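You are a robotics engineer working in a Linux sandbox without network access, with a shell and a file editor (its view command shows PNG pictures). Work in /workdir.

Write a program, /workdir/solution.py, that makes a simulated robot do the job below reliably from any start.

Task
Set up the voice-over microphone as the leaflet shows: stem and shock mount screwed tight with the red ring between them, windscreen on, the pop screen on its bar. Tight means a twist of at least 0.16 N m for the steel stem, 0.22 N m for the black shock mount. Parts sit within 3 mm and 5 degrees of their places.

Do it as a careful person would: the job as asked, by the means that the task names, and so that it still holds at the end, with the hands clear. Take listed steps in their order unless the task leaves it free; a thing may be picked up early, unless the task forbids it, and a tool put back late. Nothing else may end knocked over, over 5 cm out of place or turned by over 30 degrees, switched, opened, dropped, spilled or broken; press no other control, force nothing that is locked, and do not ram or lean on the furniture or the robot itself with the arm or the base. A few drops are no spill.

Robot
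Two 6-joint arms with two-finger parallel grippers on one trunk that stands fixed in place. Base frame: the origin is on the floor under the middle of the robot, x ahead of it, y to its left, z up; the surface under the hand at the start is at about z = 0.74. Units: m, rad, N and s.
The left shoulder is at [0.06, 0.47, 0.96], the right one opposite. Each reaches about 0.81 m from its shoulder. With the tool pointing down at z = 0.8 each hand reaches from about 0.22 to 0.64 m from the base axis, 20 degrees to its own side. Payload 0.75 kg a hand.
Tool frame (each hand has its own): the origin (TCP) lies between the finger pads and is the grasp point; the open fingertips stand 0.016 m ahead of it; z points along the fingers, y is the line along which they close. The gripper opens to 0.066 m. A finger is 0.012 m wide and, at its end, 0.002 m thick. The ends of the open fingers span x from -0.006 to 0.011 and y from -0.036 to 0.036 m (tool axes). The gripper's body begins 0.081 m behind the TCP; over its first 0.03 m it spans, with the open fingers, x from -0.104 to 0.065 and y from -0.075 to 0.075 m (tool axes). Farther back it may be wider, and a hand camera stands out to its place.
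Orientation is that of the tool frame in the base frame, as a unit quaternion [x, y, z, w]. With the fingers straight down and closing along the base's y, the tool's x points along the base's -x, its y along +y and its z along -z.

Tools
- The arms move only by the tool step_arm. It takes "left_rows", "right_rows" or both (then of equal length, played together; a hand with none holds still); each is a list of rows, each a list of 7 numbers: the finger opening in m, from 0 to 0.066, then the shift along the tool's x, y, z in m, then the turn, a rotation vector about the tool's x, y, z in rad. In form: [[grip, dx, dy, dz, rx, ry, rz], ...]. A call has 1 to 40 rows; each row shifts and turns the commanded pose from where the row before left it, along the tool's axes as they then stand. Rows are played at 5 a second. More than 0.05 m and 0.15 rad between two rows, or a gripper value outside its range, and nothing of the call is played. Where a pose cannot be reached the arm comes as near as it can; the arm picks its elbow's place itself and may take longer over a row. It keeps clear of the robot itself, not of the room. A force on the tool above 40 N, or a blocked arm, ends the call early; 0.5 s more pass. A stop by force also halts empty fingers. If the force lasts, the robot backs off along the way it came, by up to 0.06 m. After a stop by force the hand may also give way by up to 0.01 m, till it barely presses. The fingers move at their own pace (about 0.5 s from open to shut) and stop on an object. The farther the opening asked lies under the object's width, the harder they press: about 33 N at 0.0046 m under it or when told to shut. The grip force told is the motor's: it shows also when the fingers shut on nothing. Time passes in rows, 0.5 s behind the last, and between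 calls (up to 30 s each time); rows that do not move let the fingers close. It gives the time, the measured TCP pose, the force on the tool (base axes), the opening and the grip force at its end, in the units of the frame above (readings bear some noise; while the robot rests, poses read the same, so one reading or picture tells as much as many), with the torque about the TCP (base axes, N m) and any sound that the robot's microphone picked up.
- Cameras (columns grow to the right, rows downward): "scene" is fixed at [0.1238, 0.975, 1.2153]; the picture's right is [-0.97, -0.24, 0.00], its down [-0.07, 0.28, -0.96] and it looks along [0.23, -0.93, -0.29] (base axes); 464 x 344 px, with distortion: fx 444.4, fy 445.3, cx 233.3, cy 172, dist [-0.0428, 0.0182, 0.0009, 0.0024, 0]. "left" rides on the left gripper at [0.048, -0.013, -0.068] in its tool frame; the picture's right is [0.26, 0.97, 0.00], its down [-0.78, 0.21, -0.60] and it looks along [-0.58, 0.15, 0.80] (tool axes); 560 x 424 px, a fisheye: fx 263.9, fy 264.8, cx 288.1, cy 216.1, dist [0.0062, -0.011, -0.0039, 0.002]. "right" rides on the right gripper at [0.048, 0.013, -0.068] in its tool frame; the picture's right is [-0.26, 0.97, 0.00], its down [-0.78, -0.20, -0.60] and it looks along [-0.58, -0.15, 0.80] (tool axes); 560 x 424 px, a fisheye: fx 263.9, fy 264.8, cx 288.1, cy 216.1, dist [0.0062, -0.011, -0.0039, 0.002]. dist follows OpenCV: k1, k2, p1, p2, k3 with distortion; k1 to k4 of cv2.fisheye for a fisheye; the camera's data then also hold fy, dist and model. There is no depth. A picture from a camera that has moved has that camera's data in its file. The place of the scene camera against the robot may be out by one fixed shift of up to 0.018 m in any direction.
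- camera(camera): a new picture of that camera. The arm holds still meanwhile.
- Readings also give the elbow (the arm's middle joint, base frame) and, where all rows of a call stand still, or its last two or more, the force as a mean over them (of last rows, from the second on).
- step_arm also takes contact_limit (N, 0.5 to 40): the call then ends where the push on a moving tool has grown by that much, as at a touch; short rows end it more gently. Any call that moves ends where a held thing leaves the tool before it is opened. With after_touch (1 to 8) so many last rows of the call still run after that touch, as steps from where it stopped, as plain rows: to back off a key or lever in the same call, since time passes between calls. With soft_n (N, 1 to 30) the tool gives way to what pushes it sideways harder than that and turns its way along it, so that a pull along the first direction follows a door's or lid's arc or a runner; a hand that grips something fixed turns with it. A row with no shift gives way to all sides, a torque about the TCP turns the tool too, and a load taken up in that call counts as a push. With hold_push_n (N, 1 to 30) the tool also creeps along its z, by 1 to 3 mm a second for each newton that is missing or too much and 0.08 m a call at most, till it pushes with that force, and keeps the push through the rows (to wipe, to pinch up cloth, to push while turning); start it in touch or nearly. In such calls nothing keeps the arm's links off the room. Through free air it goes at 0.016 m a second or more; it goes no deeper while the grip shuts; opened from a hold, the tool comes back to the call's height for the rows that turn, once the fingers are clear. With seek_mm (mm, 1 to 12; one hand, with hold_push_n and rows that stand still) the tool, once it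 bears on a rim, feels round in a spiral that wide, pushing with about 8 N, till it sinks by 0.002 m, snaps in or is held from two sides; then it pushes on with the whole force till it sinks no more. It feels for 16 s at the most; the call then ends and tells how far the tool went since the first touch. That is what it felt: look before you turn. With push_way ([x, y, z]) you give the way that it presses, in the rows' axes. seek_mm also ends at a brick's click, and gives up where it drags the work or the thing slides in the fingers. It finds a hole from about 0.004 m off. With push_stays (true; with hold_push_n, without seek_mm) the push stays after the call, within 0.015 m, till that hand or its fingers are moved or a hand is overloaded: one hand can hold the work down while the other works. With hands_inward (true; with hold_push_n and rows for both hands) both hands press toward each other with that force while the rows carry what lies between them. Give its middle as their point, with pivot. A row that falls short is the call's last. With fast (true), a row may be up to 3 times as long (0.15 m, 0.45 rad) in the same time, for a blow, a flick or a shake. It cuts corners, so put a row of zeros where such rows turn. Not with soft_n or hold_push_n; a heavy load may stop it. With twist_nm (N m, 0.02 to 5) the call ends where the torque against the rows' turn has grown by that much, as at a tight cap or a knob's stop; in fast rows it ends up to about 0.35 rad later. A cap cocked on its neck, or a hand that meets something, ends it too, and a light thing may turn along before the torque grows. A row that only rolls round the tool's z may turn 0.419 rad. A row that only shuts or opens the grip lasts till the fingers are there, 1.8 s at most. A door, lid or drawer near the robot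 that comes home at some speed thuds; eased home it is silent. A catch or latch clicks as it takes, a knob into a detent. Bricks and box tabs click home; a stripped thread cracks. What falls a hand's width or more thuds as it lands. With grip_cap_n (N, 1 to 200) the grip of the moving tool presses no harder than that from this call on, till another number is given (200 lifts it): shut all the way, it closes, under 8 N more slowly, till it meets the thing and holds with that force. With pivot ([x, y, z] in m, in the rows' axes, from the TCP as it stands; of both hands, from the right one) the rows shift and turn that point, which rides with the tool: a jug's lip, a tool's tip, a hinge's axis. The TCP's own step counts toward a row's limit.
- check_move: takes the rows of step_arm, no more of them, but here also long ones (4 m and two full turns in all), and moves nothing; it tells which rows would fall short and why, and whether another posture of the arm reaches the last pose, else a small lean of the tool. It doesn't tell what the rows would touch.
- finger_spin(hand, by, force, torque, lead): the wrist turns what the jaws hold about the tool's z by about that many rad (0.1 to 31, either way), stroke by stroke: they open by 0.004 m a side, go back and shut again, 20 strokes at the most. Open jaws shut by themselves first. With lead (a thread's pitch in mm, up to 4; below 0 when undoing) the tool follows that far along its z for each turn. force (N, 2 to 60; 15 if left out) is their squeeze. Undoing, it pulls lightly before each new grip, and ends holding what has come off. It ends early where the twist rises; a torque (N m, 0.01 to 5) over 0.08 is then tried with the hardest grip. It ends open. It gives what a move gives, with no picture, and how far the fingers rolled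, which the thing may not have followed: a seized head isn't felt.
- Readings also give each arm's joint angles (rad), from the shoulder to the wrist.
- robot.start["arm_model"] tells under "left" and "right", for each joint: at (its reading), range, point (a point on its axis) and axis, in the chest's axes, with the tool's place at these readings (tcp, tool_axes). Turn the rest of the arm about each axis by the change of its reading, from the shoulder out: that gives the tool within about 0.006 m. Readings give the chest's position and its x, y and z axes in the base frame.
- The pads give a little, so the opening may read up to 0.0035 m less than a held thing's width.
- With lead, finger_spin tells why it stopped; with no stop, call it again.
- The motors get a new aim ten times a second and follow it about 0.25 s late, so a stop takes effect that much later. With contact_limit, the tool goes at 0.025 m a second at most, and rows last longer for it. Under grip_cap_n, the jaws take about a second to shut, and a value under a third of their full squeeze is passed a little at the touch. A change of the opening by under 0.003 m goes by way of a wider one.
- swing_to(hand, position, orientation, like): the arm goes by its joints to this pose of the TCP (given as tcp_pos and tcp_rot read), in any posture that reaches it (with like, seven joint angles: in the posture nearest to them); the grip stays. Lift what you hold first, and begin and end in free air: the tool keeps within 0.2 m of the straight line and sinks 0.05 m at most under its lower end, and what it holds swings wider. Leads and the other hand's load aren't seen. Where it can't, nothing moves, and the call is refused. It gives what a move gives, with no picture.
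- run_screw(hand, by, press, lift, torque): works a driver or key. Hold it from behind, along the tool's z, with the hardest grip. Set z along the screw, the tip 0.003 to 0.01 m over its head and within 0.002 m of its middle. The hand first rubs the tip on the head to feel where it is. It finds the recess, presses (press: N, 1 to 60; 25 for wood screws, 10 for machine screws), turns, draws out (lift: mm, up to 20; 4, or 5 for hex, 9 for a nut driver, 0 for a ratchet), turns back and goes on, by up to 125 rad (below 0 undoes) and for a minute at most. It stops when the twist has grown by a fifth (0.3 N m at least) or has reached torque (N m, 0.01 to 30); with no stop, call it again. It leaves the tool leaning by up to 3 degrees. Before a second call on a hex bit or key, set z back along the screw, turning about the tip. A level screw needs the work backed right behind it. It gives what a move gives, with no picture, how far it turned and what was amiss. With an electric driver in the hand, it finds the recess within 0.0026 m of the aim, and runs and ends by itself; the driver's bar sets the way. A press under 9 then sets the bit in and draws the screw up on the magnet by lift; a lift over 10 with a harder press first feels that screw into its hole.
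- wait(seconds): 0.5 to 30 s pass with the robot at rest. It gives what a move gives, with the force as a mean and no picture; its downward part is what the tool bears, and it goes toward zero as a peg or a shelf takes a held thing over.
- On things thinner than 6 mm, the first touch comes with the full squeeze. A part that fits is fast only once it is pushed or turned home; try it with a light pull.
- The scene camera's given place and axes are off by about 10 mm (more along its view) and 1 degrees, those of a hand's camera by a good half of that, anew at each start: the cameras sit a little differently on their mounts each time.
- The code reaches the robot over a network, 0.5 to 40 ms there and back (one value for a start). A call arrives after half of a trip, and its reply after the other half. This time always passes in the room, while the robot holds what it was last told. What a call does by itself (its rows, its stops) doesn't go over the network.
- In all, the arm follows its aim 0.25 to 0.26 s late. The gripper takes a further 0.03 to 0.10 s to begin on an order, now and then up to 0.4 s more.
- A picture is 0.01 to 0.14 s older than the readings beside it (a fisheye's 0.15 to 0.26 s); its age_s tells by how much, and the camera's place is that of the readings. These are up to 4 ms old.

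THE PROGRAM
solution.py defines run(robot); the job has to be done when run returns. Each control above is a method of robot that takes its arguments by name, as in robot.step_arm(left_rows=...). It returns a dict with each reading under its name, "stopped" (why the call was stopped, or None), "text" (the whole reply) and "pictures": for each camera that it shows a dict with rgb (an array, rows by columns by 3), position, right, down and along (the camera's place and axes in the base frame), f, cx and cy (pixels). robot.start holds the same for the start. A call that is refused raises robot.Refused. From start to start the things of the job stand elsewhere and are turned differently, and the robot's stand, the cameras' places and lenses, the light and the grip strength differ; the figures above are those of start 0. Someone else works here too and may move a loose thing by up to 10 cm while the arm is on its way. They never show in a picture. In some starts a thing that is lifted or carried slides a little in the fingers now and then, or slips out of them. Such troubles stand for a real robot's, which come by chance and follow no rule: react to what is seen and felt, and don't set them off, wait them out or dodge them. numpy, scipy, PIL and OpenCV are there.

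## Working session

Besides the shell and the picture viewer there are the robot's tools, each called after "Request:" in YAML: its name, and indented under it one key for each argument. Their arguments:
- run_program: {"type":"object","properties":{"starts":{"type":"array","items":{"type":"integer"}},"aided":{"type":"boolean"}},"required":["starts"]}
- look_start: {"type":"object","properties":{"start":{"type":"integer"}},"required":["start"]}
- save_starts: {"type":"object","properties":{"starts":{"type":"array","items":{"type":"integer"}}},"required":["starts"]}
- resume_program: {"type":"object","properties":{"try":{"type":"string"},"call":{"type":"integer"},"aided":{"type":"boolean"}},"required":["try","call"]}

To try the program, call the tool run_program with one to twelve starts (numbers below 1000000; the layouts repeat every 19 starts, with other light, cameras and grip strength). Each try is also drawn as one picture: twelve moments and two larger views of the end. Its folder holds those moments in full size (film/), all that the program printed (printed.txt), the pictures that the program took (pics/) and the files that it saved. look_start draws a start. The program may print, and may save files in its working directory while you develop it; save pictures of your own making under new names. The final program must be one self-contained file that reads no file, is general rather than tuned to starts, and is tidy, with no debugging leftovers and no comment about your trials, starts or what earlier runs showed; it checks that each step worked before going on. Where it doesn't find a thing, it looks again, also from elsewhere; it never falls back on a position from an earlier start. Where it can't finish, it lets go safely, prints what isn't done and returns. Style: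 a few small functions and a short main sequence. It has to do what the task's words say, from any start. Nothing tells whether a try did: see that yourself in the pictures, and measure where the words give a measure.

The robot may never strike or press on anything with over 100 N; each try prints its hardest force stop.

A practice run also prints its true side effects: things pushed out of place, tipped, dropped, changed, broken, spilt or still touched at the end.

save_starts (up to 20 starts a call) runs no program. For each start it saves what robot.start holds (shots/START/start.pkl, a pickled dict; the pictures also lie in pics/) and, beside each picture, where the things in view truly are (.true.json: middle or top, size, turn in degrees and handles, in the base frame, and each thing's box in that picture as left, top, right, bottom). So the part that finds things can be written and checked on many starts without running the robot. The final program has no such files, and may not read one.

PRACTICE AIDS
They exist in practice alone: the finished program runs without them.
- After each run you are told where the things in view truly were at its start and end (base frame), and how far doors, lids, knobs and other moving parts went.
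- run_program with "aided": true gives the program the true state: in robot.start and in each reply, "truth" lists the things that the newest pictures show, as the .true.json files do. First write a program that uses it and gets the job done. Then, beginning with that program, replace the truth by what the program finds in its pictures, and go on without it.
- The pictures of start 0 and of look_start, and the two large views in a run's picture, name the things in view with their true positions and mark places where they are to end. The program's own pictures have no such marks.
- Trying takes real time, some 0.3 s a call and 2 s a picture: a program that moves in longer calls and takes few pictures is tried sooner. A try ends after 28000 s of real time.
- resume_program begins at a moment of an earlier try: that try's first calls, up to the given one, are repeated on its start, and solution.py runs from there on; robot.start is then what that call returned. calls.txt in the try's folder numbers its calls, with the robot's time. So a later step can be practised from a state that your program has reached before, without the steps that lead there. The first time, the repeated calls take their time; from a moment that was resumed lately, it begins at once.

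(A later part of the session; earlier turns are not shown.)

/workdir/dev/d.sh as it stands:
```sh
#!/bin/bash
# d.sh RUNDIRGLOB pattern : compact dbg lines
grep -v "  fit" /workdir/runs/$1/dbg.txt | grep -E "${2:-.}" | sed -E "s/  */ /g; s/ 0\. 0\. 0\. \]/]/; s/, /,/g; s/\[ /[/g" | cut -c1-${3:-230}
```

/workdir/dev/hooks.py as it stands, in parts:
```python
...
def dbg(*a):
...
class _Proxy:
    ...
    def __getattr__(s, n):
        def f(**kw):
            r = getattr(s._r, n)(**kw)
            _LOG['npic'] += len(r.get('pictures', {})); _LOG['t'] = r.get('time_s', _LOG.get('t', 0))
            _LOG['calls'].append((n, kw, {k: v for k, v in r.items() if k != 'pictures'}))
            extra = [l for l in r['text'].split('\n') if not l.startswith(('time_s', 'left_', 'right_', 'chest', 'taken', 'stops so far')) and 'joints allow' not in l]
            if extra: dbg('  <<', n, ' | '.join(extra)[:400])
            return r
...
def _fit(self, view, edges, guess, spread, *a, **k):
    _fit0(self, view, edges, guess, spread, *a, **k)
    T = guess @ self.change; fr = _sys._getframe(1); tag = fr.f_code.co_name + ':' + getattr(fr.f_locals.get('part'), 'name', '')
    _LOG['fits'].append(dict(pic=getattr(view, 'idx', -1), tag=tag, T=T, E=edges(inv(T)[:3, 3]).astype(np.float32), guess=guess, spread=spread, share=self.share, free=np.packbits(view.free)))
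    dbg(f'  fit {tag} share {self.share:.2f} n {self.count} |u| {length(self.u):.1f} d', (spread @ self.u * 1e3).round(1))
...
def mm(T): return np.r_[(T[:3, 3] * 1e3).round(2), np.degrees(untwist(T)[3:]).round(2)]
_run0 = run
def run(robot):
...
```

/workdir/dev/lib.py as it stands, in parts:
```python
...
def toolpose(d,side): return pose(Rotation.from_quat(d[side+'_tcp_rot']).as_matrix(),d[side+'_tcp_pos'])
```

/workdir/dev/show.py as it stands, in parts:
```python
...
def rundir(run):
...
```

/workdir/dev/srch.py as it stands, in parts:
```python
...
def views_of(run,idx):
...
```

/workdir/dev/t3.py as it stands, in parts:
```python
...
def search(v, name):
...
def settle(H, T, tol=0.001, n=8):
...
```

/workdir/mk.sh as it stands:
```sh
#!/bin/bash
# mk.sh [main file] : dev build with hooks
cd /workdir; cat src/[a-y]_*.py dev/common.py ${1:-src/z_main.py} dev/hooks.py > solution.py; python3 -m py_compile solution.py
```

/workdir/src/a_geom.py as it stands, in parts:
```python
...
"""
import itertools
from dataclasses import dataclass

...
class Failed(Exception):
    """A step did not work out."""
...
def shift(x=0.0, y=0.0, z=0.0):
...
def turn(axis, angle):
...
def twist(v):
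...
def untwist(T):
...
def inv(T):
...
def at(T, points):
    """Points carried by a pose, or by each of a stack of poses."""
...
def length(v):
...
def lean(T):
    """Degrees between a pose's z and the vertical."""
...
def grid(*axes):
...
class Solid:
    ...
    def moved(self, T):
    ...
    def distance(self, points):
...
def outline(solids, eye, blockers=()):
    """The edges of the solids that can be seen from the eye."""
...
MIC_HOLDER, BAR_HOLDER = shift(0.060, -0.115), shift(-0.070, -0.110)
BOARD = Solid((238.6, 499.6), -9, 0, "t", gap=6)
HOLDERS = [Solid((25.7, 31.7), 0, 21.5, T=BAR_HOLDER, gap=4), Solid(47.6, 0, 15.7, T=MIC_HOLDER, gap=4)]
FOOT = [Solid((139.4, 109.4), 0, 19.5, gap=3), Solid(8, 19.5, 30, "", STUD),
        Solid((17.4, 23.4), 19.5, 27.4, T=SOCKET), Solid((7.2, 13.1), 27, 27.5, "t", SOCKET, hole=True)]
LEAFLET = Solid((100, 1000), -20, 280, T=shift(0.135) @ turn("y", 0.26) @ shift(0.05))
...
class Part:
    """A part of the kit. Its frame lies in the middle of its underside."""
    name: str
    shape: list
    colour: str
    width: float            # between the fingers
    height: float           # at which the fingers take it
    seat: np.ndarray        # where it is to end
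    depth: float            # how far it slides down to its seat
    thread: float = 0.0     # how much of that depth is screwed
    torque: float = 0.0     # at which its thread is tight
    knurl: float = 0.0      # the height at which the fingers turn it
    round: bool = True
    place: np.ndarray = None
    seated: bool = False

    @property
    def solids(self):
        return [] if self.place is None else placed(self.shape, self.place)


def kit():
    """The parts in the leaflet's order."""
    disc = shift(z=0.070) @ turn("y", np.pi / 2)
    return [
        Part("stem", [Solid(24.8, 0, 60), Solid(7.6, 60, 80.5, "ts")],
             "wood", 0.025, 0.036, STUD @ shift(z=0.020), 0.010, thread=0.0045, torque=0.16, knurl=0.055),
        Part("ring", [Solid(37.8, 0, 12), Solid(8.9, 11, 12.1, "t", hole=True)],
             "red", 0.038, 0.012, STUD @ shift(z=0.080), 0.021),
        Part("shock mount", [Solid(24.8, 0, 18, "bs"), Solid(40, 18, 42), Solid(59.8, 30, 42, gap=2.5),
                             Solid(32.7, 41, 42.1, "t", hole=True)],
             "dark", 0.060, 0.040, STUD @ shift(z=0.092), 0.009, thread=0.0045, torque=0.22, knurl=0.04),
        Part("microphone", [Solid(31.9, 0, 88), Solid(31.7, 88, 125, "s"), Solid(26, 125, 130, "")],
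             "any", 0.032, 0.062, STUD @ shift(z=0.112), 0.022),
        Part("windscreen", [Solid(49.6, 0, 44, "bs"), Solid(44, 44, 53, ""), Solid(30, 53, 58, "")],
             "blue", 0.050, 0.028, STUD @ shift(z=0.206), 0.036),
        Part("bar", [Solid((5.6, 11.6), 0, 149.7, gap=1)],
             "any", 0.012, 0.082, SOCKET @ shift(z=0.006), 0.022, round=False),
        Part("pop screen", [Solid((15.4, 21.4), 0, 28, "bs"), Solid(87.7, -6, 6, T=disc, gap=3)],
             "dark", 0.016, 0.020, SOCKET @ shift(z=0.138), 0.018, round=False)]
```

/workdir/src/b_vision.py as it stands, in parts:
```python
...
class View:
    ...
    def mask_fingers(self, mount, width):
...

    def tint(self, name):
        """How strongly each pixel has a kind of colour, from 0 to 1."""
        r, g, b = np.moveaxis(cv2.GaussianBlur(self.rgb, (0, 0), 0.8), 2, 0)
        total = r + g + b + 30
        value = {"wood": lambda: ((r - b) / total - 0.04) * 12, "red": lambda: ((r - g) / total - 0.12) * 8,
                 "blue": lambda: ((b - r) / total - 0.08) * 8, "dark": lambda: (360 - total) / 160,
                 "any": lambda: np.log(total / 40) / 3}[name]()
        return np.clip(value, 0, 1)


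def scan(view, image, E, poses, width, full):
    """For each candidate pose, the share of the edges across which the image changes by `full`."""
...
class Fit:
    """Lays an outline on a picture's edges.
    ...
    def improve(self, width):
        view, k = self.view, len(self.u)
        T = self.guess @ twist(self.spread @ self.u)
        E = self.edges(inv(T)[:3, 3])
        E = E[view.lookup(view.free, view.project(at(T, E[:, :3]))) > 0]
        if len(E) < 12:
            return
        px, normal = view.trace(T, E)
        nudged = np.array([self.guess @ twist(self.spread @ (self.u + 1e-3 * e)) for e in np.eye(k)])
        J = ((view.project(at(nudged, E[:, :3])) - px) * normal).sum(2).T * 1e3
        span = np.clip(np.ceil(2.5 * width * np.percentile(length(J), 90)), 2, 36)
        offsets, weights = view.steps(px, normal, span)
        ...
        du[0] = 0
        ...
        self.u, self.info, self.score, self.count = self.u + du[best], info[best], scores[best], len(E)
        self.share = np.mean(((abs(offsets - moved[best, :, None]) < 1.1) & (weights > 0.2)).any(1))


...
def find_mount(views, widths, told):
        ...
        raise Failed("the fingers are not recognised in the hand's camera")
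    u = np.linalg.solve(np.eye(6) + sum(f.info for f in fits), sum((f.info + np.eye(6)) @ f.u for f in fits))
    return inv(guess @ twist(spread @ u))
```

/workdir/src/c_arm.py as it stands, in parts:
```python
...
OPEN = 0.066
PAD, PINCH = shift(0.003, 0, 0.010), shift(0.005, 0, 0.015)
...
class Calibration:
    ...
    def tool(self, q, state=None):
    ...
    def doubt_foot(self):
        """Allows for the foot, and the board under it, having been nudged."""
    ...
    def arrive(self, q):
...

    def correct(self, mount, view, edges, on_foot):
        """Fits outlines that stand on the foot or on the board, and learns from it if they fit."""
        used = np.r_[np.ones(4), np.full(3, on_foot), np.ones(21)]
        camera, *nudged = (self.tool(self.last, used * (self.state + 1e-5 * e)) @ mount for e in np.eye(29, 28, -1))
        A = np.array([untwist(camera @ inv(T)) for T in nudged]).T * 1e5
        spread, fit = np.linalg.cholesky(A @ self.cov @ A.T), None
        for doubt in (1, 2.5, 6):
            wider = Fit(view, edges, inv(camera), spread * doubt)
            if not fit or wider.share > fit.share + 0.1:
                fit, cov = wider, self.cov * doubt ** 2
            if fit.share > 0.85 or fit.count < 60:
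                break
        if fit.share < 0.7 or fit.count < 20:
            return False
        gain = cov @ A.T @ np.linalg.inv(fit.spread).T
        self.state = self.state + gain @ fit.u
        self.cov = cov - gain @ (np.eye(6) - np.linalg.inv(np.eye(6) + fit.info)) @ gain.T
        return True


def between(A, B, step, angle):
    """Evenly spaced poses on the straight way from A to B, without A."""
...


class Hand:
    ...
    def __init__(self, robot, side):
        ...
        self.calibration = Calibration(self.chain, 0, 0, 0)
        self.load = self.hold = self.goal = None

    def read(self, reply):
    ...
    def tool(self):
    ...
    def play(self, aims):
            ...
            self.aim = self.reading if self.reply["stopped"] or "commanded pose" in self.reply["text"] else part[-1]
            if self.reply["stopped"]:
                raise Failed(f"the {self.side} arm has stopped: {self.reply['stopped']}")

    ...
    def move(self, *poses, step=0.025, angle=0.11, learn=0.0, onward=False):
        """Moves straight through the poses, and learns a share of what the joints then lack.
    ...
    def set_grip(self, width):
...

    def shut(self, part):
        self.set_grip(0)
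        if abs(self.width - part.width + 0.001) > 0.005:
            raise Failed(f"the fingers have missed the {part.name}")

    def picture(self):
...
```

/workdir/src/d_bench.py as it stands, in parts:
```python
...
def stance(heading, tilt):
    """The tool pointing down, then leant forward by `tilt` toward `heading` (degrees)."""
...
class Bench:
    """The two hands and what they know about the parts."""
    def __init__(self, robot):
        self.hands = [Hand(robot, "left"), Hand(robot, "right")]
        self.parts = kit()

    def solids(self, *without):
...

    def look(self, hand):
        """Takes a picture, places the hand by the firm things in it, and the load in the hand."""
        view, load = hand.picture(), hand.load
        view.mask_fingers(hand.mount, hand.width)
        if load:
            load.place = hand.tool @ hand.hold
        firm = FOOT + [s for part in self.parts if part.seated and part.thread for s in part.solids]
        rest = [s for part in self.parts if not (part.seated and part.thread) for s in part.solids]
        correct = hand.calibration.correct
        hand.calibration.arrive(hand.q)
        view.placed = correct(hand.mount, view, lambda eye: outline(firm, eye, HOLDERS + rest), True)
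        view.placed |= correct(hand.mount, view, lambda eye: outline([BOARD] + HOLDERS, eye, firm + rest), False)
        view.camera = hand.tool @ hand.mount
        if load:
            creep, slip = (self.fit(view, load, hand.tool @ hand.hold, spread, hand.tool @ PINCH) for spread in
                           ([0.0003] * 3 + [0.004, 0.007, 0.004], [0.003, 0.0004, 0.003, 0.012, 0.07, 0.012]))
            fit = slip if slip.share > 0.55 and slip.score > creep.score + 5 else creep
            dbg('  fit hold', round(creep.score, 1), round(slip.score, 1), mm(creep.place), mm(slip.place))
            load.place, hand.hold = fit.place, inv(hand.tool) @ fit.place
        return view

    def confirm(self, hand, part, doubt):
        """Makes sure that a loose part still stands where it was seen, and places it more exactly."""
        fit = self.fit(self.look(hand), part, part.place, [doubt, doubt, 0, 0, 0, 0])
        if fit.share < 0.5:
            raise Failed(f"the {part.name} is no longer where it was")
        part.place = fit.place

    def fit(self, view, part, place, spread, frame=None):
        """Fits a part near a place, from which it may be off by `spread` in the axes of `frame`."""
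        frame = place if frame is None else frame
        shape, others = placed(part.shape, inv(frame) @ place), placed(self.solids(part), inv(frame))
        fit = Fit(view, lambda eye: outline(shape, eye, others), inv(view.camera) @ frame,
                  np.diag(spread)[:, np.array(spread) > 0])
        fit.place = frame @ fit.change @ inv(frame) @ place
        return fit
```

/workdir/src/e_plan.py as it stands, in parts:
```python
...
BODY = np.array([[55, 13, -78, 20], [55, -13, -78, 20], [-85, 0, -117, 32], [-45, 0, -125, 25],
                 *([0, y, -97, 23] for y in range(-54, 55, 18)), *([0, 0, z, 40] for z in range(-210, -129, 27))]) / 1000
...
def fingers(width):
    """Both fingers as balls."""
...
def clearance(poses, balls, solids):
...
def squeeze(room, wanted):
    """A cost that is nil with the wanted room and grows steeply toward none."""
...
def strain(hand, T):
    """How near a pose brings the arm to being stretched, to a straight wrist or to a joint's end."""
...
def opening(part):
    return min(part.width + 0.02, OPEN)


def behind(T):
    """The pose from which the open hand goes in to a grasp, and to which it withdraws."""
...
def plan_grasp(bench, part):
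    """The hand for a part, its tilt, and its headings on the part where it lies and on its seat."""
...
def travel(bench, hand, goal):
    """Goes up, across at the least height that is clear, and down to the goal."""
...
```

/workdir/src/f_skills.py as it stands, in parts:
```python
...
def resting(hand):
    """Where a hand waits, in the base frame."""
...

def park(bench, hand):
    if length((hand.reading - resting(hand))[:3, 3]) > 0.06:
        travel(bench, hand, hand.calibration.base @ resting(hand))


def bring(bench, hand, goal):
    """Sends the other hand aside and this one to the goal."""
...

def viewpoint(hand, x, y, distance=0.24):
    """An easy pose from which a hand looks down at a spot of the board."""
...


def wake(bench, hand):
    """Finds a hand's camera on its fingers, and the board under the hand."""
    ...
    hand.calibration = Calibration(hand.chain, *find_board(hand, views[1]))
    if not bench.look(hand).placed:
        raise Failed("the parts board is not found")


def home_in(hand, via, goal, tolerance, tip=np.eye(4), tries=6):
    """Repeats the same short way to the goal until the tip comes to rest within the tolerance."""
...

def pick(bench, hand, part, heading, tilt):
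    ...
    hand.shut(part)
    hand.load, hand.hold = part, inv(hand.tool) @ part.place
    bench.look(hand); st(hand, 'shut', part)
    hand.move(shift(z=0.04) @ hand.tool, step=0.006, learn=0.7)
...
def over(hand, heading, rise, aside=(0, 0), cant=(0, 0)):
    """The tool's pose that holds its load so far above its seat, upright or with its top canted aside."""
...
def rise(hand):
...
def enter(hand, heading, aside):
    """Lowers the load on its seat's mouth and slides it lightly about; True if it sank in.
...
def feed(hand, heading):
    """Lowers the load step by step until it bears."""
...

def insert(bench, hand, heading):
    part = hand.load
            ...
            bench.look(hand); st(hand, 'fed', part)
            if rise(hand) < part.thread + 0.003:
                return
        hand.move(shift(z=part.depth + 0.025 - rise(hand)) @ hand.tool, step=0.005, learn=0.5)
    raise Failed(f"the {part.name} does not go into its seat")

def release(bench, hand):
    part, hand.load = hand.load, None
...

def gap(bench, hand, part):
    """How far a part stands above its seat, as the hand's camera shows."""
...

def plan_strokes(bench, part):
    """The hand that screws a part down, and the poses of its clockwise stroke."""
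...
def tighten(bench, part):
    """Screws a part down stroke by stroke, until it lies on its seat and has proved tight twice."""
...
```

```bash
cd /workdir && dev/d.sh 016_start30 . 200 | tail -14 | sed -E "s/ F \[[^]]*\] \[[^]]*\]//"; cat > dev/snug.sh <<'E'
#!/bin/bash
grep -E "snug|firm|plan (stem|shock)" /workdir/runs/$1/dbg.txt | python3 -c "
import sys,re
b=[]
for l in sys.stdin:
    if 'snug' in l: m=re.search(r'snug (\S+) (?:.*\], (\S+)\.0, \d+, \[)?',l); b.append(f'{float(m[1])*100:.0f}@{m[2]}')
    elif 'firm' in l:
        f=re.search(r'firm (\d)',l)[1]
        if f!='0': print('  firm',f,' '.join(b[-14:])); b=[]
        else: b.append('/')
"
E
chmod +x dev/snug.sh; for s in 29 30 31 37; do echo == $s; dev/snug.sh 016_start$s; done; cat > dev/holds.py <<'E'
# true motion of the held part in the tool (readings), and jumps of resting parts
from lib import *
for run in sys.argv[1:]:
    L=pickle.load(open(rundir(run)+'/log.pkl','rb')); last={}; out=[]
    for i,(n,kw,r) in enumerate(L['calls']):
        if 'left_tcp_pos' not in r: continue
        for t in r.get('truth',[]):
            if not any(t['name'].endswith(p.name) for p in kit()) and 'foot' not in t['name']: continue
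            c=np.array(t['centre']); held=None
            for s in ('left','right'):
                T=toolpose(r,s)
                if r[s+'_grasp_force']>8 and length(c-T[:3,3])<.09: held=at(inv(T),c)[0]
            if t['name'] in last:
                c0,h0=last[t['name']]
                if length(c-c0)>.005:
                    if held is not None and h0 is not None:
                        if length(held-h0)>.004: out.append(f"{i} {t['name'].split()[-1]} slid {((held-h0)*1e3).round()} over {length(c-c0)*1e3:.0f}")
                    else: out.append(f"{i} {t['name'].split()[-1]} MOVED {((c-c0)*1e3).round()} tilt {t['tilt']}")
            last[t['name']]=c,held
    print(run,' | '.join(out))
E
cd dev; python3 holds.py 16_29 16_30 16_31 16_37 15_28 15_20 15_25 11_3
```

```text
[580 p89 687s] slide [1.81 0.7 -0.09] [-6.6,-4.0,3.2]
[581 p89 688s] slide [3.18 2. -0.29] [-5.6,-4.6,3.4]
[582 p89 689s] slide [4.39 3.83 -2.27] [-5.5,-4.4,1.3]
[583 p89 690s] slide [5.26 5. -3.86] [-2.5,-1.5,2.2]
[584 p89 691s] slide [6.45 6.12 -6. ] [-7.5,-7.6,2.9]
[585 p89 692s] feed [1.11 1.13 7.85] [-4.8,-4.3,-0.2]
[586 p89 693s] feed [-0.4 1.11 4. ] [0.6,0.7,3.2]
[587 p89 694s] feed [-0.15 0.82 0.49] [-0.3,-1.1,4.2]
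[588 p89 695s] feed [1.36 1.79 0.69] [0.6,-0.2,6.7]
[589 p89 696s] feed [3.02 2.6 0.56] [2.2,0.3,8.3]
[591 p90 697s] pop screen fed [-38.92 2.32 138.23 0.96 -0.37 -0.73] w 0.0153 32.6 [([-38.0,5.0],-91.0,1,[138.0,252.0])] ('hold',[17.7,0.3,22.4,98.7,-97.6,-44.1])
[596 p91 702s] FAILED the pop screen is not seen on its seat
[598 p92 703s] pop screen lost [-38.92 2.32 138.23 0.96 -0.37 -0.73] w 0.0366 0.0 [([-35.0,1.0],-91.0,2,[138.0,252.0])] 
[598 p92 703s] cpu 20.898581641
== 29
  firm 1 3@134 / -9@129 1@125 5@122 1@118 10@115 14@112 17@108 22@105 24@102 29@99 29@97 29@94
  firm 2 16@94 17@94 34@92 28@89 47@89
  firm 1 3@117 8@113 7@109 5@105 5@102 12@98 7@94 10@90 26@87 26@83 32@79 / 34@75 52@72
  firm 2 54@70
== 30
  firm 1 7@155 8@151 9@148 -2@143 8@140 7@136 10@133 5@129 12@125 22@122 27@119 26@115 25@112 31@109
  firm 2 28@109 36@106 45@106
  firm 1 10@120 9@117 2@113 10@109 3@105 2@101 8@98 13@94 12@91 20@87 23@84 37@81 41@77 52@74
  firm 2 47@74
== 31
  firm 1 -0@135 2@132 0@128 4@124 4@120 9@117 7@113 12@110 7@106 21@103 27@99 31@96 35@93 28@89
  firm 2 26@89 37@89 39@89 27@89 25@89 29@89
  firm 1 3@90 7@86 1@83 3@79 8@75 4@72 6@68 14@64 11@61 18@57 19@54 31@51 39@47 51@44
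  firm 2 56@44
== 37
  firm 1 8@136 2@132 6@128 2@124 4@120 6@117 11@113 14@109 17@106 16@102 31@98 29@95 29@90 23@89
  firm 2 19@89 23@89 29@89 37@89 45@89
  firm 1 5@134 4@130 3@126 9@123 8@119 21@115 6@111 7@107 6@104 / 15@100 22@96 32@93 50@89
  firm 2 55@85
16_29 356 mount slid [-13.  -1.   3.] over 177
16_30 257 ring slid [-1. -4. -2.] over 220 | 493 windscreen slid [0. 4. 1.] over 297 | 573 screen slid [-5. -6.  2.] over 238 | 576 screen slid [ 2.  3. -2.] over 26 | 592 screen MOVED [ 2. -5.  0.] tilt 2
16_31 305 ring slid [-0. -6.  1.] over 253
16_37 358 ring slid [-6. -2. -3.] over 202 | 395 mount slid [-5. -1. -2.] over 180
15_28 192 ring slid [-2.  6. -0.] over 238 | 233 mount slid [-3.  6. -1.] over 174 | 408 microphone slid [ 2. -4. -1.] over 175 | 522 windscreen slid [ 7. -3.  0.] over 306 | 598 screen slid [4. 0. 1.] over 239
15_20 148 ring MOVED [ 63. -24.   0.] tilt 0 | 280 ring MOVED [23.  2.  3.] tilt 2 | 280 stem MOVED [25.  2.  2.] tilt 2 | 280 mount MOVED [23.  2.  3.] tilt 2 | 280 foot MOVED [29. 15.  2.] tilt 2
15_25 170 ring MOVED [ 39. -46.   0.] tilt 0 | 320 ring MOVED [  6. -26.   0.] tilt 0 | 320 stem MOVED [  5. -25.   0.] tilt 0 | 320 mount MOVED [  5. -25.   0.] tilt 0 | 320 foot MOVED [  6. -18.   0.] tilt 0
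11_3 520 windscreen slid [-6. -3. -3.] over 297 | 574 bar slid [-3.  1. -4.] over 6 | 601 screen slid [ 1. -7.  4.] over 251 | 623 bar MOVED [22.  2. -3.] tilt 19 | 628 screen MOVED [ -8.  -1. -74.] tilt 7 | 629 screen MOVED [-9. -3. -2.] tilt 12 | 630 screen MOVED [-58.   8. -41.] tilt 102 | 632 screen MOVED [-11. -62. -37.] tilt 97
```

```bash
cd /workdir && cat > dev/slides.py <<'E'
import sys,re,glob,numpy as np
from show import rundir
for run in sys.argv[1:]:
    last={}; out=[]
    for l in open(rundir(run)+'/dbg.txt'):
        m=re.search(r"\] ([a-z ]+) (shut|lifted|over|fed) .*'hold', (\[.*\])",l)
        if m:
            h=np.array(eval(m[3]))
            if m[2]!='shut' and m[1] in last and (abs(h-last[m[1]])>2.5).any(): out.append(f"{m[1]} {m[2]} {(h-last[m[1]]).round().astype(int).tolist()}")
            last[m[1]]=h
        if 'FAILED' in l or '<<' in l: out.append(l.strip()[:120])
    print(run,' | '.join(out))
E
cd dev; python3 slides.py 16_29 16_30 16_31 16_37 15_28 15_20 15_25 | cut -c1-700
```

```text
16_29 [340 p49 373s] FAILED the shock mount is no longer where it was | [744 p92 829s] FAILED the microphone does not go into its seat
16_30 bar fed [4, 0, -3, 0, 3, 0] | [596 p91 702s] FAILED the pop screen is not seen on its seat
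16_31 [672 p77 754s] FAILED the microphone does not go into its seat
16_37 microphone fed [2, 0, -2, -2, 3, -2]
15_28 ring lifted [-1, 1, 2, -2, -2, -3] | ring fed [0, 0, 0, 3, 3, 4] | microphone over [5, 0, -5, -4, 5, -4] | bar fed [3, 0, -2, 0, 3, 0]
15_20 [152 p30 239s] FAILED the ring is no longer where it was | [282 p54 446s]   << step_arm stopped in row 2 (left hand): the held thing left the tool; the commanded pose is now the m | [282 p54 446s] FAILED the left arm has stopped: stopped in row 2 (left hand): the held thing left the tool; the commande
15_25 [173 p33 257s] FAILED the ring is no longer where it was | [322 p59 482s]   << step_arm stopped in row 2 (right hand): the held thing left the tool; the commanded pose is now the  | [322 p59 482s] FAILED the right arm has stopped: stopped in row 2 (right hand): the held thing left the tool; the comman
```

```bash
cd /workdir && python3 - <<'E'
s=open('src/c_arm.py').read()
a=s.index("    def correct("); b=s.index("def between")
s=s[:a]+'''    def correct(self, mount, view, edges, on_foot):
        """Fits outlines that stand on the foot or on the board, and learns from it if they fit."""
        used = np.r_[np.ones(4), np.full(3, on_foot), np.ones(21)]
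        camera, *nudged = (self.tool(self.last, used * (self.state + 1e-5 * e)) @ mount for e in np.eye(29, 28, -1))
        A, fit = np.array([untwist(camera @ inv(T)) for T in nudged]).T * 1e5, None
        for doubt in (0, 2, 6):
            wider = self.cov + np.diag((doubt * self.SPREAD * np.repeat([0.05, 1, 0.1, 1], [4, 3, 15, 6])) ** 2)
            trial = Fit(view, edges, inv(camera), np.linalg.cholesky(A @ wider @ A.T))
            if not fit or trial.share > fit.share + 0.1:
                fit, cov = trial, wider
            if fit.share > 0.85 or fit.count < 60:
                break
        if fit.share > 0.7:
            gain = cov @ A.T @ np.linalg.inv(fit.spread).T
            self.state = self.state + gain @ fit.u
            self.cov = cov - gain @ (np.eye(6) - np.linalg.inv(np.eye(6) + fit.info)) @ gain.T
        return fit


'''+s[b:]
s=s.replace('''            if self.reply["stopped"]:
                raise''','''            if self.load and not self.holds(self.load):
                part, self.load = self.load, None
                part.place = None
                raise Failed(f"the {part.name} has slipped out of the fingers")
            if self.reply["stopped"]:
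                raise''')
s=s.replace('''    def shut(self, part):
        self.set_grip(0)
        if abs(self.width - part.width + 0.001) > 0.005:
''','''    def holds(self, part):
        return min(part.widths) - 0.004 - 0.002 * part.round < self.width < max(part.widths) + 0.003

    def shut(self, part):
        self.set_grip(0)
        if not self.holds(part):
''')
open('src/c_arm.py','w').write(s)

s=open('src/a_geom.py').read()
s=s.replace("    width: float            # between the fingers","    widths: tuple           # between the fingers: one if it is round, else two")
s=s.replace('''    round: bool = True
''','').replace(', round=False','')
for k,v in (('"wood", 0.025','"wood", (0.025,)'),('"red", 0.038','"red", (0.038,)'),('"dark", 0.060','"dark", (0.060,)'),('"any", 0.032','"any", (0.032,)'),('"blue", 0.050','"blue", (0.050,)'),('"any", 0.012','"any", (0.006, 0.012)'),('"dark", 0.016','"dark", (0.016, 0.022)')): s=s.replace(k,v)
s=s.replace('''    @property
    def solids(self):''','''    @property
    def round(self):
        return len(self.widths) == 1

    @property
    def on_seat(self):
        if self.place is None:
            return False
        off = ((self.place - self.seat) @ shift(z=self.height))[:3, 3]
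        return length(off[:2]) < 0.0025 and -0.0025 < off[2] < self.thread + 0.0025 and lean(self.place) < 3

    @property
    def solids(self):''')
open('src/a_geom.py','w').write(s)

s=open('src/e_plan.py').read()
s=s.replace('min(part.width + 0.02, OPEN)','min(np.mean(part.widths) + 0.02, OPEN)')
open('src/e_plan.py','w').write(s)

s=open('src/b_vision.py').read()
s=s.replace('''        self.share = np.mean(((abs(offsets - moved[best, :, None]) < 1.1) & (weights > 0.2)).any(1))
''','''        near = np.maximum(0.0005 * view.focal[0] / length(at(T, E[:, :3])), 1.1)
        self.share = np.mean(((abs(offsets - moved[best, :, None]) < near[:, None]) & (weights > 0.2)).any(1))


def pooled(fits):
    """The change of pose that several fits with one guess and one spread agree on."""
    prior = np.eye(len(fits[0].u))
    u = np.linalg.solve(prior + sum(f.info for f in fits), sum((f.info + prior) @ f.u for f in fits))
    return twist(fits[0].spread @ u)
''').replace('''    u = np.linalg.solve(np.eye(6) + sum(f.info for f in fits), sum((f.info + np.eye(6)) @ f.u for f in fits))
    return inv(guess @ twist(spread @ u))''','''    return inv(guess @ pooled(fits))''').replace('if len(E) < 12:','if len(E) < 16:')
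open('src/b_vision.py','w').write(s)

s=open('src/d_bench.py').read()
a=s.index("    def look("); b=s.index("    def fit(")
s=s[:a]+'''    def look(self, hand):
        """Takes a picture, places the hand by the firm things in it, and the load in the hand."""
        view, load = hand.picture(), hand.load
        view.mask_fingers(hand.mount, hand.width)
        if load:
            load.place = hand.tool @ hand.hold
        firm = FOOT + [s for part in self.parts if part.seated and part.thread for s in part.solids]
        rest = [s for part in self.parts if not (part.seated and part.thread) for s in part.solids]
        correct = hand.calibration.correct
        hand.calibration.arrive(hand.q)
        foot = correct(hand.mount, view, lambda eye: outline(firm, eye, HOLDERS + rest), True)
        board = correct(hand.mount, view, lambda eye: outline([BOARD] + HOLDERS, eye, firm + rest), False)
        if foot.count > 100 and foot.share < 0.5:
            raise Failed("the foot is not seen where it should be")
        view.camera, view.sure = hand.tool @ hand.mount, max(foot.share, board.share) > 0.7
        if load:
            hand.hold = self.find_hold(view, hand)
            load.place = hand.tool @ hand.hold
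        return view

    def find_hold(self, view, hand):
        """The load's pose in the fingers, in which it may have crept, slid or swung."""
        spreads = ([0.3, 0.3, 0.3, 4, 7, 4], [3, 0.4, 3, 12, 70, 12], [8, 0.5, 8, 30, 250, 30])
        fits = [self.fit(view, hand.load, hand.tool @ hand.hold, np.array(spread) / 1000, hand.tool @ PINCH)
                for spread in spreads]
        dbg('  fit hold', [(round(f.score, 1), mm(f.place)) for f in fits])
        best = fits[0]
        for fit in fits[1:]:
            if fit.share > 0.6 and fit.score > best.score + 5:
                best = fit
        return inv(hand.tool) @ best.place

    def confirm(self, hand, part, doubt):
        """Makes sure that a loose part still stands where it was seen, and places it more exactly."""
        fit = self.fit(self.look(hand), part, part.place, [doubt, doubt, 0.0002, 0, 0, 0 if part.round else 10 * doubt])
        if fit.share < 0.55:
            raise Failed(f"the {part.name} is no longer where it was")
        part.place = fit.place

'''+s[b:]
s+='''def floor(spots):
    """The height of what lies under these spots: foot, board or table."""
    heights = np.full(len(spots), BOARD.lo[2])
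    for solid in (BOARD, FOOT[0]):
        heights[(abs(spots) < solid.hi[:2]).all(1)] = solid.hi[2]
    return heights


def likely_places(bench, views, part, rests):
    """The free places on and beside the board at which the views look most like the part."""
    places, scores = [], []
    for corner, rest in itertools.product(grid(np.arange(-0.2, 0.12, 0.08), np.arange(-0.32, 0.33, 0.08)), rests):
        spots = corner + grid(*[np.arange(20) * 0.004] * 2)
        spots = np.c_[spots, floor(spots)]
        poses = np.tile(rest, (len(spots), 1, 1))
        poses[:, :3, 3] += spots
        score = 0
        for view in views:
            E = outline(part.shape, at(inv(poses[210]), view.camera[:3, 3])[0])
            score += scan(view, view.tint(part.colour), E[::1 + len(E) // 40], inv(view.camera) @ poses, 3, 0.5)
        room = np.min([solid.distance(spots + [0, 0, 0.012]) for solid in bench.solids(part)], axis=0)
        places.append(poses)
        scores.append(score * (room > 0.011))
    places, scores = np.concatenate(places), np.concatenate(scores)
    for _ in range(16):
        best = places[scores.argmax()]
        scores[length(places[:, :3, 3] - best[:3, 3]) < 0.018] = 0
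        yield best


def match(bench, views, part, place, spread):
    """Fits a part to all views near a place; gives the share of its outline that they bear out, and its place."""
    for scale in (1, 0.4, 0.15):
        fits = [bench.fit(view, part, place, scale * np.array(spread)) for view in views]
        share = sum(fit.share * fit.count for fit in fits) / (sum(fit.count for fit in fits) + 15)
        if share < 0.45:
            break
        place = place @ pooled([fit for fit in fits if fit.share > share - 0.15])
    dbg('match', part.name, round(share, 2), mm(place), [f'{fit.share:.2f}/{fit.count}' for fit in fits])
    return share, place


def locate(bench, views, part):
    """A part's place in the views: where it last was, in a holder, or anywhere else. None if it is not seen."""
    spin = 0 if part.round else 0.1
    upright, free = [0.004, 0.004, 0, 0, 0, spin], [0.004, 0.004, 0.004, 0.04, 0.04, spin]
    known = [] if part.place is None else [(part.place, free if part.place[2, 3] > 0.004 else upright)]
    known += [(holder, upright) for name, holder in (("microphone", MIC_HOLDER), ("bar", BAR_HOLDER)) if name == part.name]
    rests = [turn("z", a) for a in ([0] if part.round else np.radians(np.arange(-75, 91, 15)))]
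    others = ((place, upright) for place in likely_places(bench, views, part, rests))
    best = (0.6, None)
    for place, spread in itertools.chain(known, others):
        best = max(best, match(bench, views, part, place, spread), key=lambda found: found[0])
        if best[0] > SURE:
            break
    return best[1]


SURE = 0.78
'''
open('src/d_bench.py','w').write(s)

s=open('src/b_vision.py').read()
s=s.replace('''    def tint(self, name):''','''    @functools.lru_cache(maxsize=8)
    def tint(self, name):''')
open('src/b_vision.py','w').write(s)
s=open('src/a_geom.py').read()
s=s.replace('import itertools','import functools\nimport itertools')
open('src/a_geom.py','w').write(s)

s=open('src/f_skills.py').read()
a=s.index('def viewpoint('); b=s.index('def wake(')
s=s[:a]+s[b:]
s=s.replace('bench.look(hand).placed','bench.look(hand).sure')
s=s.replace('def home_in(','''def viewpoint(bench, hand, x, y, heading, tilt):
    """A free pose within easy reach, near the wanted one, from which a hand looks at a spot."""
    options = []
    for swing, more, height in itertools.product((-30, 0, 30), (0, 10, 20, 30), (0.22, 0.28, 0.34)):
        T = shift(x, y) @ stance(heading + swing, tilt + more) @ shift(z=-height / np.cos(np.radians(tilt + more)))
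        room = clearance([T], np.vstack([BODY, fingers(OPEN)]), bench.solids() + [LEAFLET])
        options.append((strain(hand, T) + squeeze(room, 0.04) + abs(swing) / 60 + more / 30 + 8 * height, T))
    return min(options, key=lambda option: option[0])[1]


def survey(bench):
    """Looks over the board from several sides, each time from others, and finds all parts that are not fitted yet."""
    views = []
    for hand in bench.hands:
        hand.grip = OPEN
        for sight in ([-0.05, 0.14, -10, 0], [0.03, 0.16, 25, 10], [-0.03, 0.1, -70, 20]):
            x, y, heading, tilt = sight + bench.random.uniform(-1, 1, 4) * [0.02, 0.03, 15, 0]
            bring(bench, hand, viewpoint(bench, hand, x, y * hand.outward, heading * hand.outward, tilt))
            views.append(bench.look(hand))
    for part in bench.parts[::-1]:
        if not part.seated:
            part.place = locate(bench, views, part)
            dbg('found', part.name, None if part.place is None else mm(part.place), truth(None, part.name))


def home_in(''')
s=s.replace('''    hand.load, hand.hold = part, inv(hand.tool) @ part.place
''','''    hand.load, hand.hold, hand.origin = part, inv(hand.tool) @ part.place, part.place
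''')
s=s.replace('''            if rise(hand) < part.thread + 0.003:
                return
''','''            if rise(hand) < part.thread + 0.003:
                return settle(hand, heading)
''')
s=s.replace('def insert(','''def settle(hand, heading):
    """Takes the push off a load that bears, and brings it back to the middle of its seat's play."""
    bottom = rise(hand)
    if not hand.load.thread:
        home_in(hand, over(hand, heading, bottom + 0.006), over(hand, heading, bottom + 0.0005), 0.0012, hand.hold, 4)


def insert(''')
a=s.index('def release('); b=s.index('def gap(')
s=s[:a]+'''def release(hand, width):
    hand.load = None
    hand.move(hand.tool)
    hand.set_grip(width)
    hand.move(behind(hand.tool), step=0.008)


def put_back(bench, hand):
    """Sets a hand's load down where it was taken from."""
    part = hand.load
    hand.load = replace(part, seat=hand.origin)
    heading = np.degrees(np.arctan2(-hand.tool[0, 1], hand.tool[1, 1]))
    part.place = None
    travel(bench, hand, over(hand, heading, part.depth + 0.025))
    enter(hand, heading, np.zeros(2))
    feed(hand, heading)
    part.place = hand.origin


def clear_hands(bench):
    """Lets go and takes both hands back to where they wait, as far as that works."""
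    for hand in sorted(bench.hands, key=parked):
        with contextlib.suppress(Failed):
            if hand.load:
                put_back(bench, hand)
        with contextlib.suppress(Failed):
            if not parked(hand):
                release(hand, max(hand.grip, hand.width + 0.02 * (hand.grip == 0)))
                hand.move(shift(z=max(0.2 - hand.tool[2, 3], 0)) @ hand.tool, learn=0.5)
        with contextlib.suppress(Failed):
            park(bench, hand)


'''+s[b:]
a=s.index('def gap('); b=s.index('def plan_strokes(')
s=s[:a]+'''def inspect(bench, hand, part):
    """Makes sure that a part that was let go stands on its seat, and gives its height above it."""
    guess = shift(z=np.clip(part.place[2, 3] - part.seat[2, 3], 0, part.thread)) @ part.seat
    play = 0.0003 if part.thread else 0.001
    fit = bench.fit(bench.look(hand), part, guess, [play, play, 0.0015, 8 * play, 8 * play, 0 if part.round else 0.02])
    part.place = fit.place
    st(hand, 'gap', part)
    if fit.share < 0.55 or not part.on_seat:
        raise Failed(f"the {part.name} is not seen on its seat")
    return part.place[2, 3] - part.seat[2, 3]


'''+s[b:]
s=s.replace('gap(bench','inspect(bench')
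s=s.replace('''def park(bench, hand):
    if length((hand.reading - resting(hand))[:3, 3]) > 0.06:
''','''def parked(hand):
    return length((hand.reading - resting(hand))[:3, 3]) < 0.06


def park(bench, hand):
    if not parked(hand):
''')
open('src/f_skills.py','w').write(s)
s=open('src/a_geom.py').read()
s=s.replace('import functools','import contextlib\nimport functools').replace('import dataclass','import dataclass, replace')
open('src/a_geom.py','w').write(s)
s=open('src/c_arm.py').read()
s=s.replace('self.load = self.hold = self.goal = None','self.load = self.hold = self.origin = self.goal = None')
open('src/c_arm.py','w').write(s)
s=open('src/d_bench.py').read()
s=s.replace('''        self.parts = kit()
''','''        self.parts, self.random = kit(), np.random.default_rng(0)
''')
open('src/d_bench.py','w').write(s)

open('src/z_main.py','w').write('''# ---------------------------------------------------------------- the job

def assemble(bench, part):
    """Fits one part. After any trouble it clears the hands, looks again and starts over."""
    for attempt in range(6):
        try:
            if attempt or any(other.place is None for other in bench.parts):
                survey(bench)
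            if part.place is None:
                raise Failed(f"the {part.name} is not found")
            if not part.on_seat:
                hand, tilt, take, put = plan_grasp(bench, part)
                pick(bench, hand, part, take, tilt)
                insert(bench, hand, put)
                release(hand, opening(part))
                bench.doubt_foot()
                inspect(bench, hand, part)
            if part.thread:
                tighten(bench, part)
            part.place, part.seated = part.seat, True
            return print(f"The {part.name} is fitted.")
        except Failed as trouble:
            dbg('FAILED', trouble)
            print(f"Trouble: {trouble}.")
            clear_hands(bench)
    raise Failed(f"the {part.name} could not be fitted")


def run(robot):
    bench = Bench(robot)
    try:
        for hand in bench.hands:
            hand.swing(resting(hand))
        for hand in bench.hands:
            wake(bench, hand)
            park(bench, hand)
        for part in bench.parts:
            assemble(bench, part)
    except (Failed, robot.Refused) as trouble:
        print(f"Giving up: {trouble}.")
    clear_hands(bench)
    missing = [part.name for part in bench.parts if not part.seated]
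    print("Not done: " + ", ".join(missing) + "." if missing else "The microphone is set up.")
''')
open('dev/common.py','w').write('''TRUE = {}
def truth(H, name):
    t = [t for n, t in TRUE.items() if n.endswith(name)]
    return [(np.round((np.array(t['centre']) - TRUE['microphone foot']['centre'])[:2] * 1e3).astype(int).tolist(), t['yaw'], t['tilt'], np.round((np.array(t['foot_top_z']) - .749) * 1e3).astype(int).tolist()) for t in t]
def st(H, tag, part):
    r = H.reply; P = H.tool @ H.hold if H.load is part else part.place
    dbg(part.name, tag, mm(P), 'F', r[H.side + '_force'], r[H.side + '_wrist_torque'], 'w', H.width, r[H.side + '_grasp_force'], truth(H, part.name), ('hold', mm(H.hold).round(1).tolist()) if H.load else '')
''')
s=open('dev/hooks.py').read()
s=s.replace("            extra = [","            TRUE.update({t['name']: t for t in r.get('truth', [])})\n            extra = [")
s=s.replace('''    T = guess @ self.change; fr = _sys._getframe(1);''','''    if 'match' in (_sys._getframe(2).f_code.co_name, _sys._getframe(3).f_code.co_name): return
    T = guess @ self.change; fr = _sys._getframe(1);''')
s=s.replace("_run0 = run","SURE = 2\n_run0 = run")
open('dev/hooks.py','w').write(s)
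E
grep -n "part.width\b" src/*.py; ./mk.sh; cd dev; cat > srch2.py <<'E'
from srch import *
import lib
log=[]; lib.dbg=lambda *a: log.append(a); lib.mm=lambda T: T[:3,3]
r=type('R',(),{})(); r.start=pickle.load(open('../shots/1/start.pkl','rb'))
lib.SURE=2
for run in sys.argv[2:]:
    views,tr=views_of(run,eval(sys.argv[1])); B=Bench(r); out=[]
    for part in B.parts[::-1]:
        log.clear(); t0=time.time(); part.place=locate(B,views,part); t=[v for k,v in tr.items() if k.endswith(part.name)][0][:2]
        d=[length(l[3][:2]-t)*1e3 for l in log]; good=[(i,l[2]) for i,l in enumerate(log) if d[i]<4]; bad=[l[2] for i,l in enumerate(log) if d[i]>=4]
        out.append(f"{part.name[:4]} {max([g[1] for g in good],default=0)}#{good[0][0] if good else '-'} e{min(d):.1f} bad {max(bad,default=0)} {time.time()-t0:.0f}s")
    print(run,' | '.join(out))
E
python3 srch2.py "[3,4,5,9,10,11]" 16_29 16_30 16_37
```

```text
16_29 pop  0.89#0 e0.4 bad 0.56 9s | bar 0.8#0 e0.2 bad 0.44 7s | wind 0.95#0 e0.7 bad 0.44 1s | micr 0.9#0 e0.5 bad 0.44 2s | shoc 0.94#0 e0.3 bad 0.4 3s | ring 0.93#0 e0.6 bad 0.39 2s | stem 0.94#0 e0.4 bad 0.36 2s
16_30 pop  0.88#0 e0.6 bad 0.44 10s | bar 0.84#0 e0.7 bad 0.45 7s | wind 0#- e334.3 bad 0.55 1s | micr 0.92#0 e0.6 bad 0.46 2s | shoc 0.91#1 e0.4 bad 0.4 3s | ring 0.95#0 e0.4 bad 0.39 2s | stem 0.87#0 e0.3 bad 0.44 2s
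16_37 pop  0.88#0 e0.6 bad 0.42 9s | bar 0.89#0 e0.6 bad 0.39 7s | wind 0.96#0 e1.0 bad 0.4 2s | micr 0.93#0 e0.7 bad 0.42 2s | shoc 0.9#0 e0.3 bad 0.49 3s | ring 0.83#0 e0.3 bad 0.4 2s | stem 0.9#0 e0.2 bad 0.36 2s/workdir/src/b_vision.py:81: RuntimeWarning: invalid value encountered in divide
  scores.append((np.minimum(change / full, 1) * seen).sum(1) / (seen.sum(1) + 0.25 * len(E)))
```

```bash
cd /workdir && sed -i 's|(seen.sum(1) + 0.25 \* len(E)))|(seen.sum(1) + 0.25 * len(E) + 1))|' src/b_vision.py && sed -i '/^SURE = 2$/d' dev/hooks.py && ./mk.sh && cd dev && python3 srch2.py "[3,4,5,9,10,11]" 16_30
```

```text
16_30 pop  0.88#0 e0.6 bad 0.44 10s | bar 0.84#0 e0.7 bad 0.44 7s | wind 0.96#0 e0.8 bad 0.4 1s | micr 0.92#0 e0.6 bad 0.47 2s | shoc 0.91#0 e0.4 bad 0.4 3s | ring 0.95#0 e0.4 bad 0.39 2s | stem 0.87#0 e0.3 bad 0.44 2s
```

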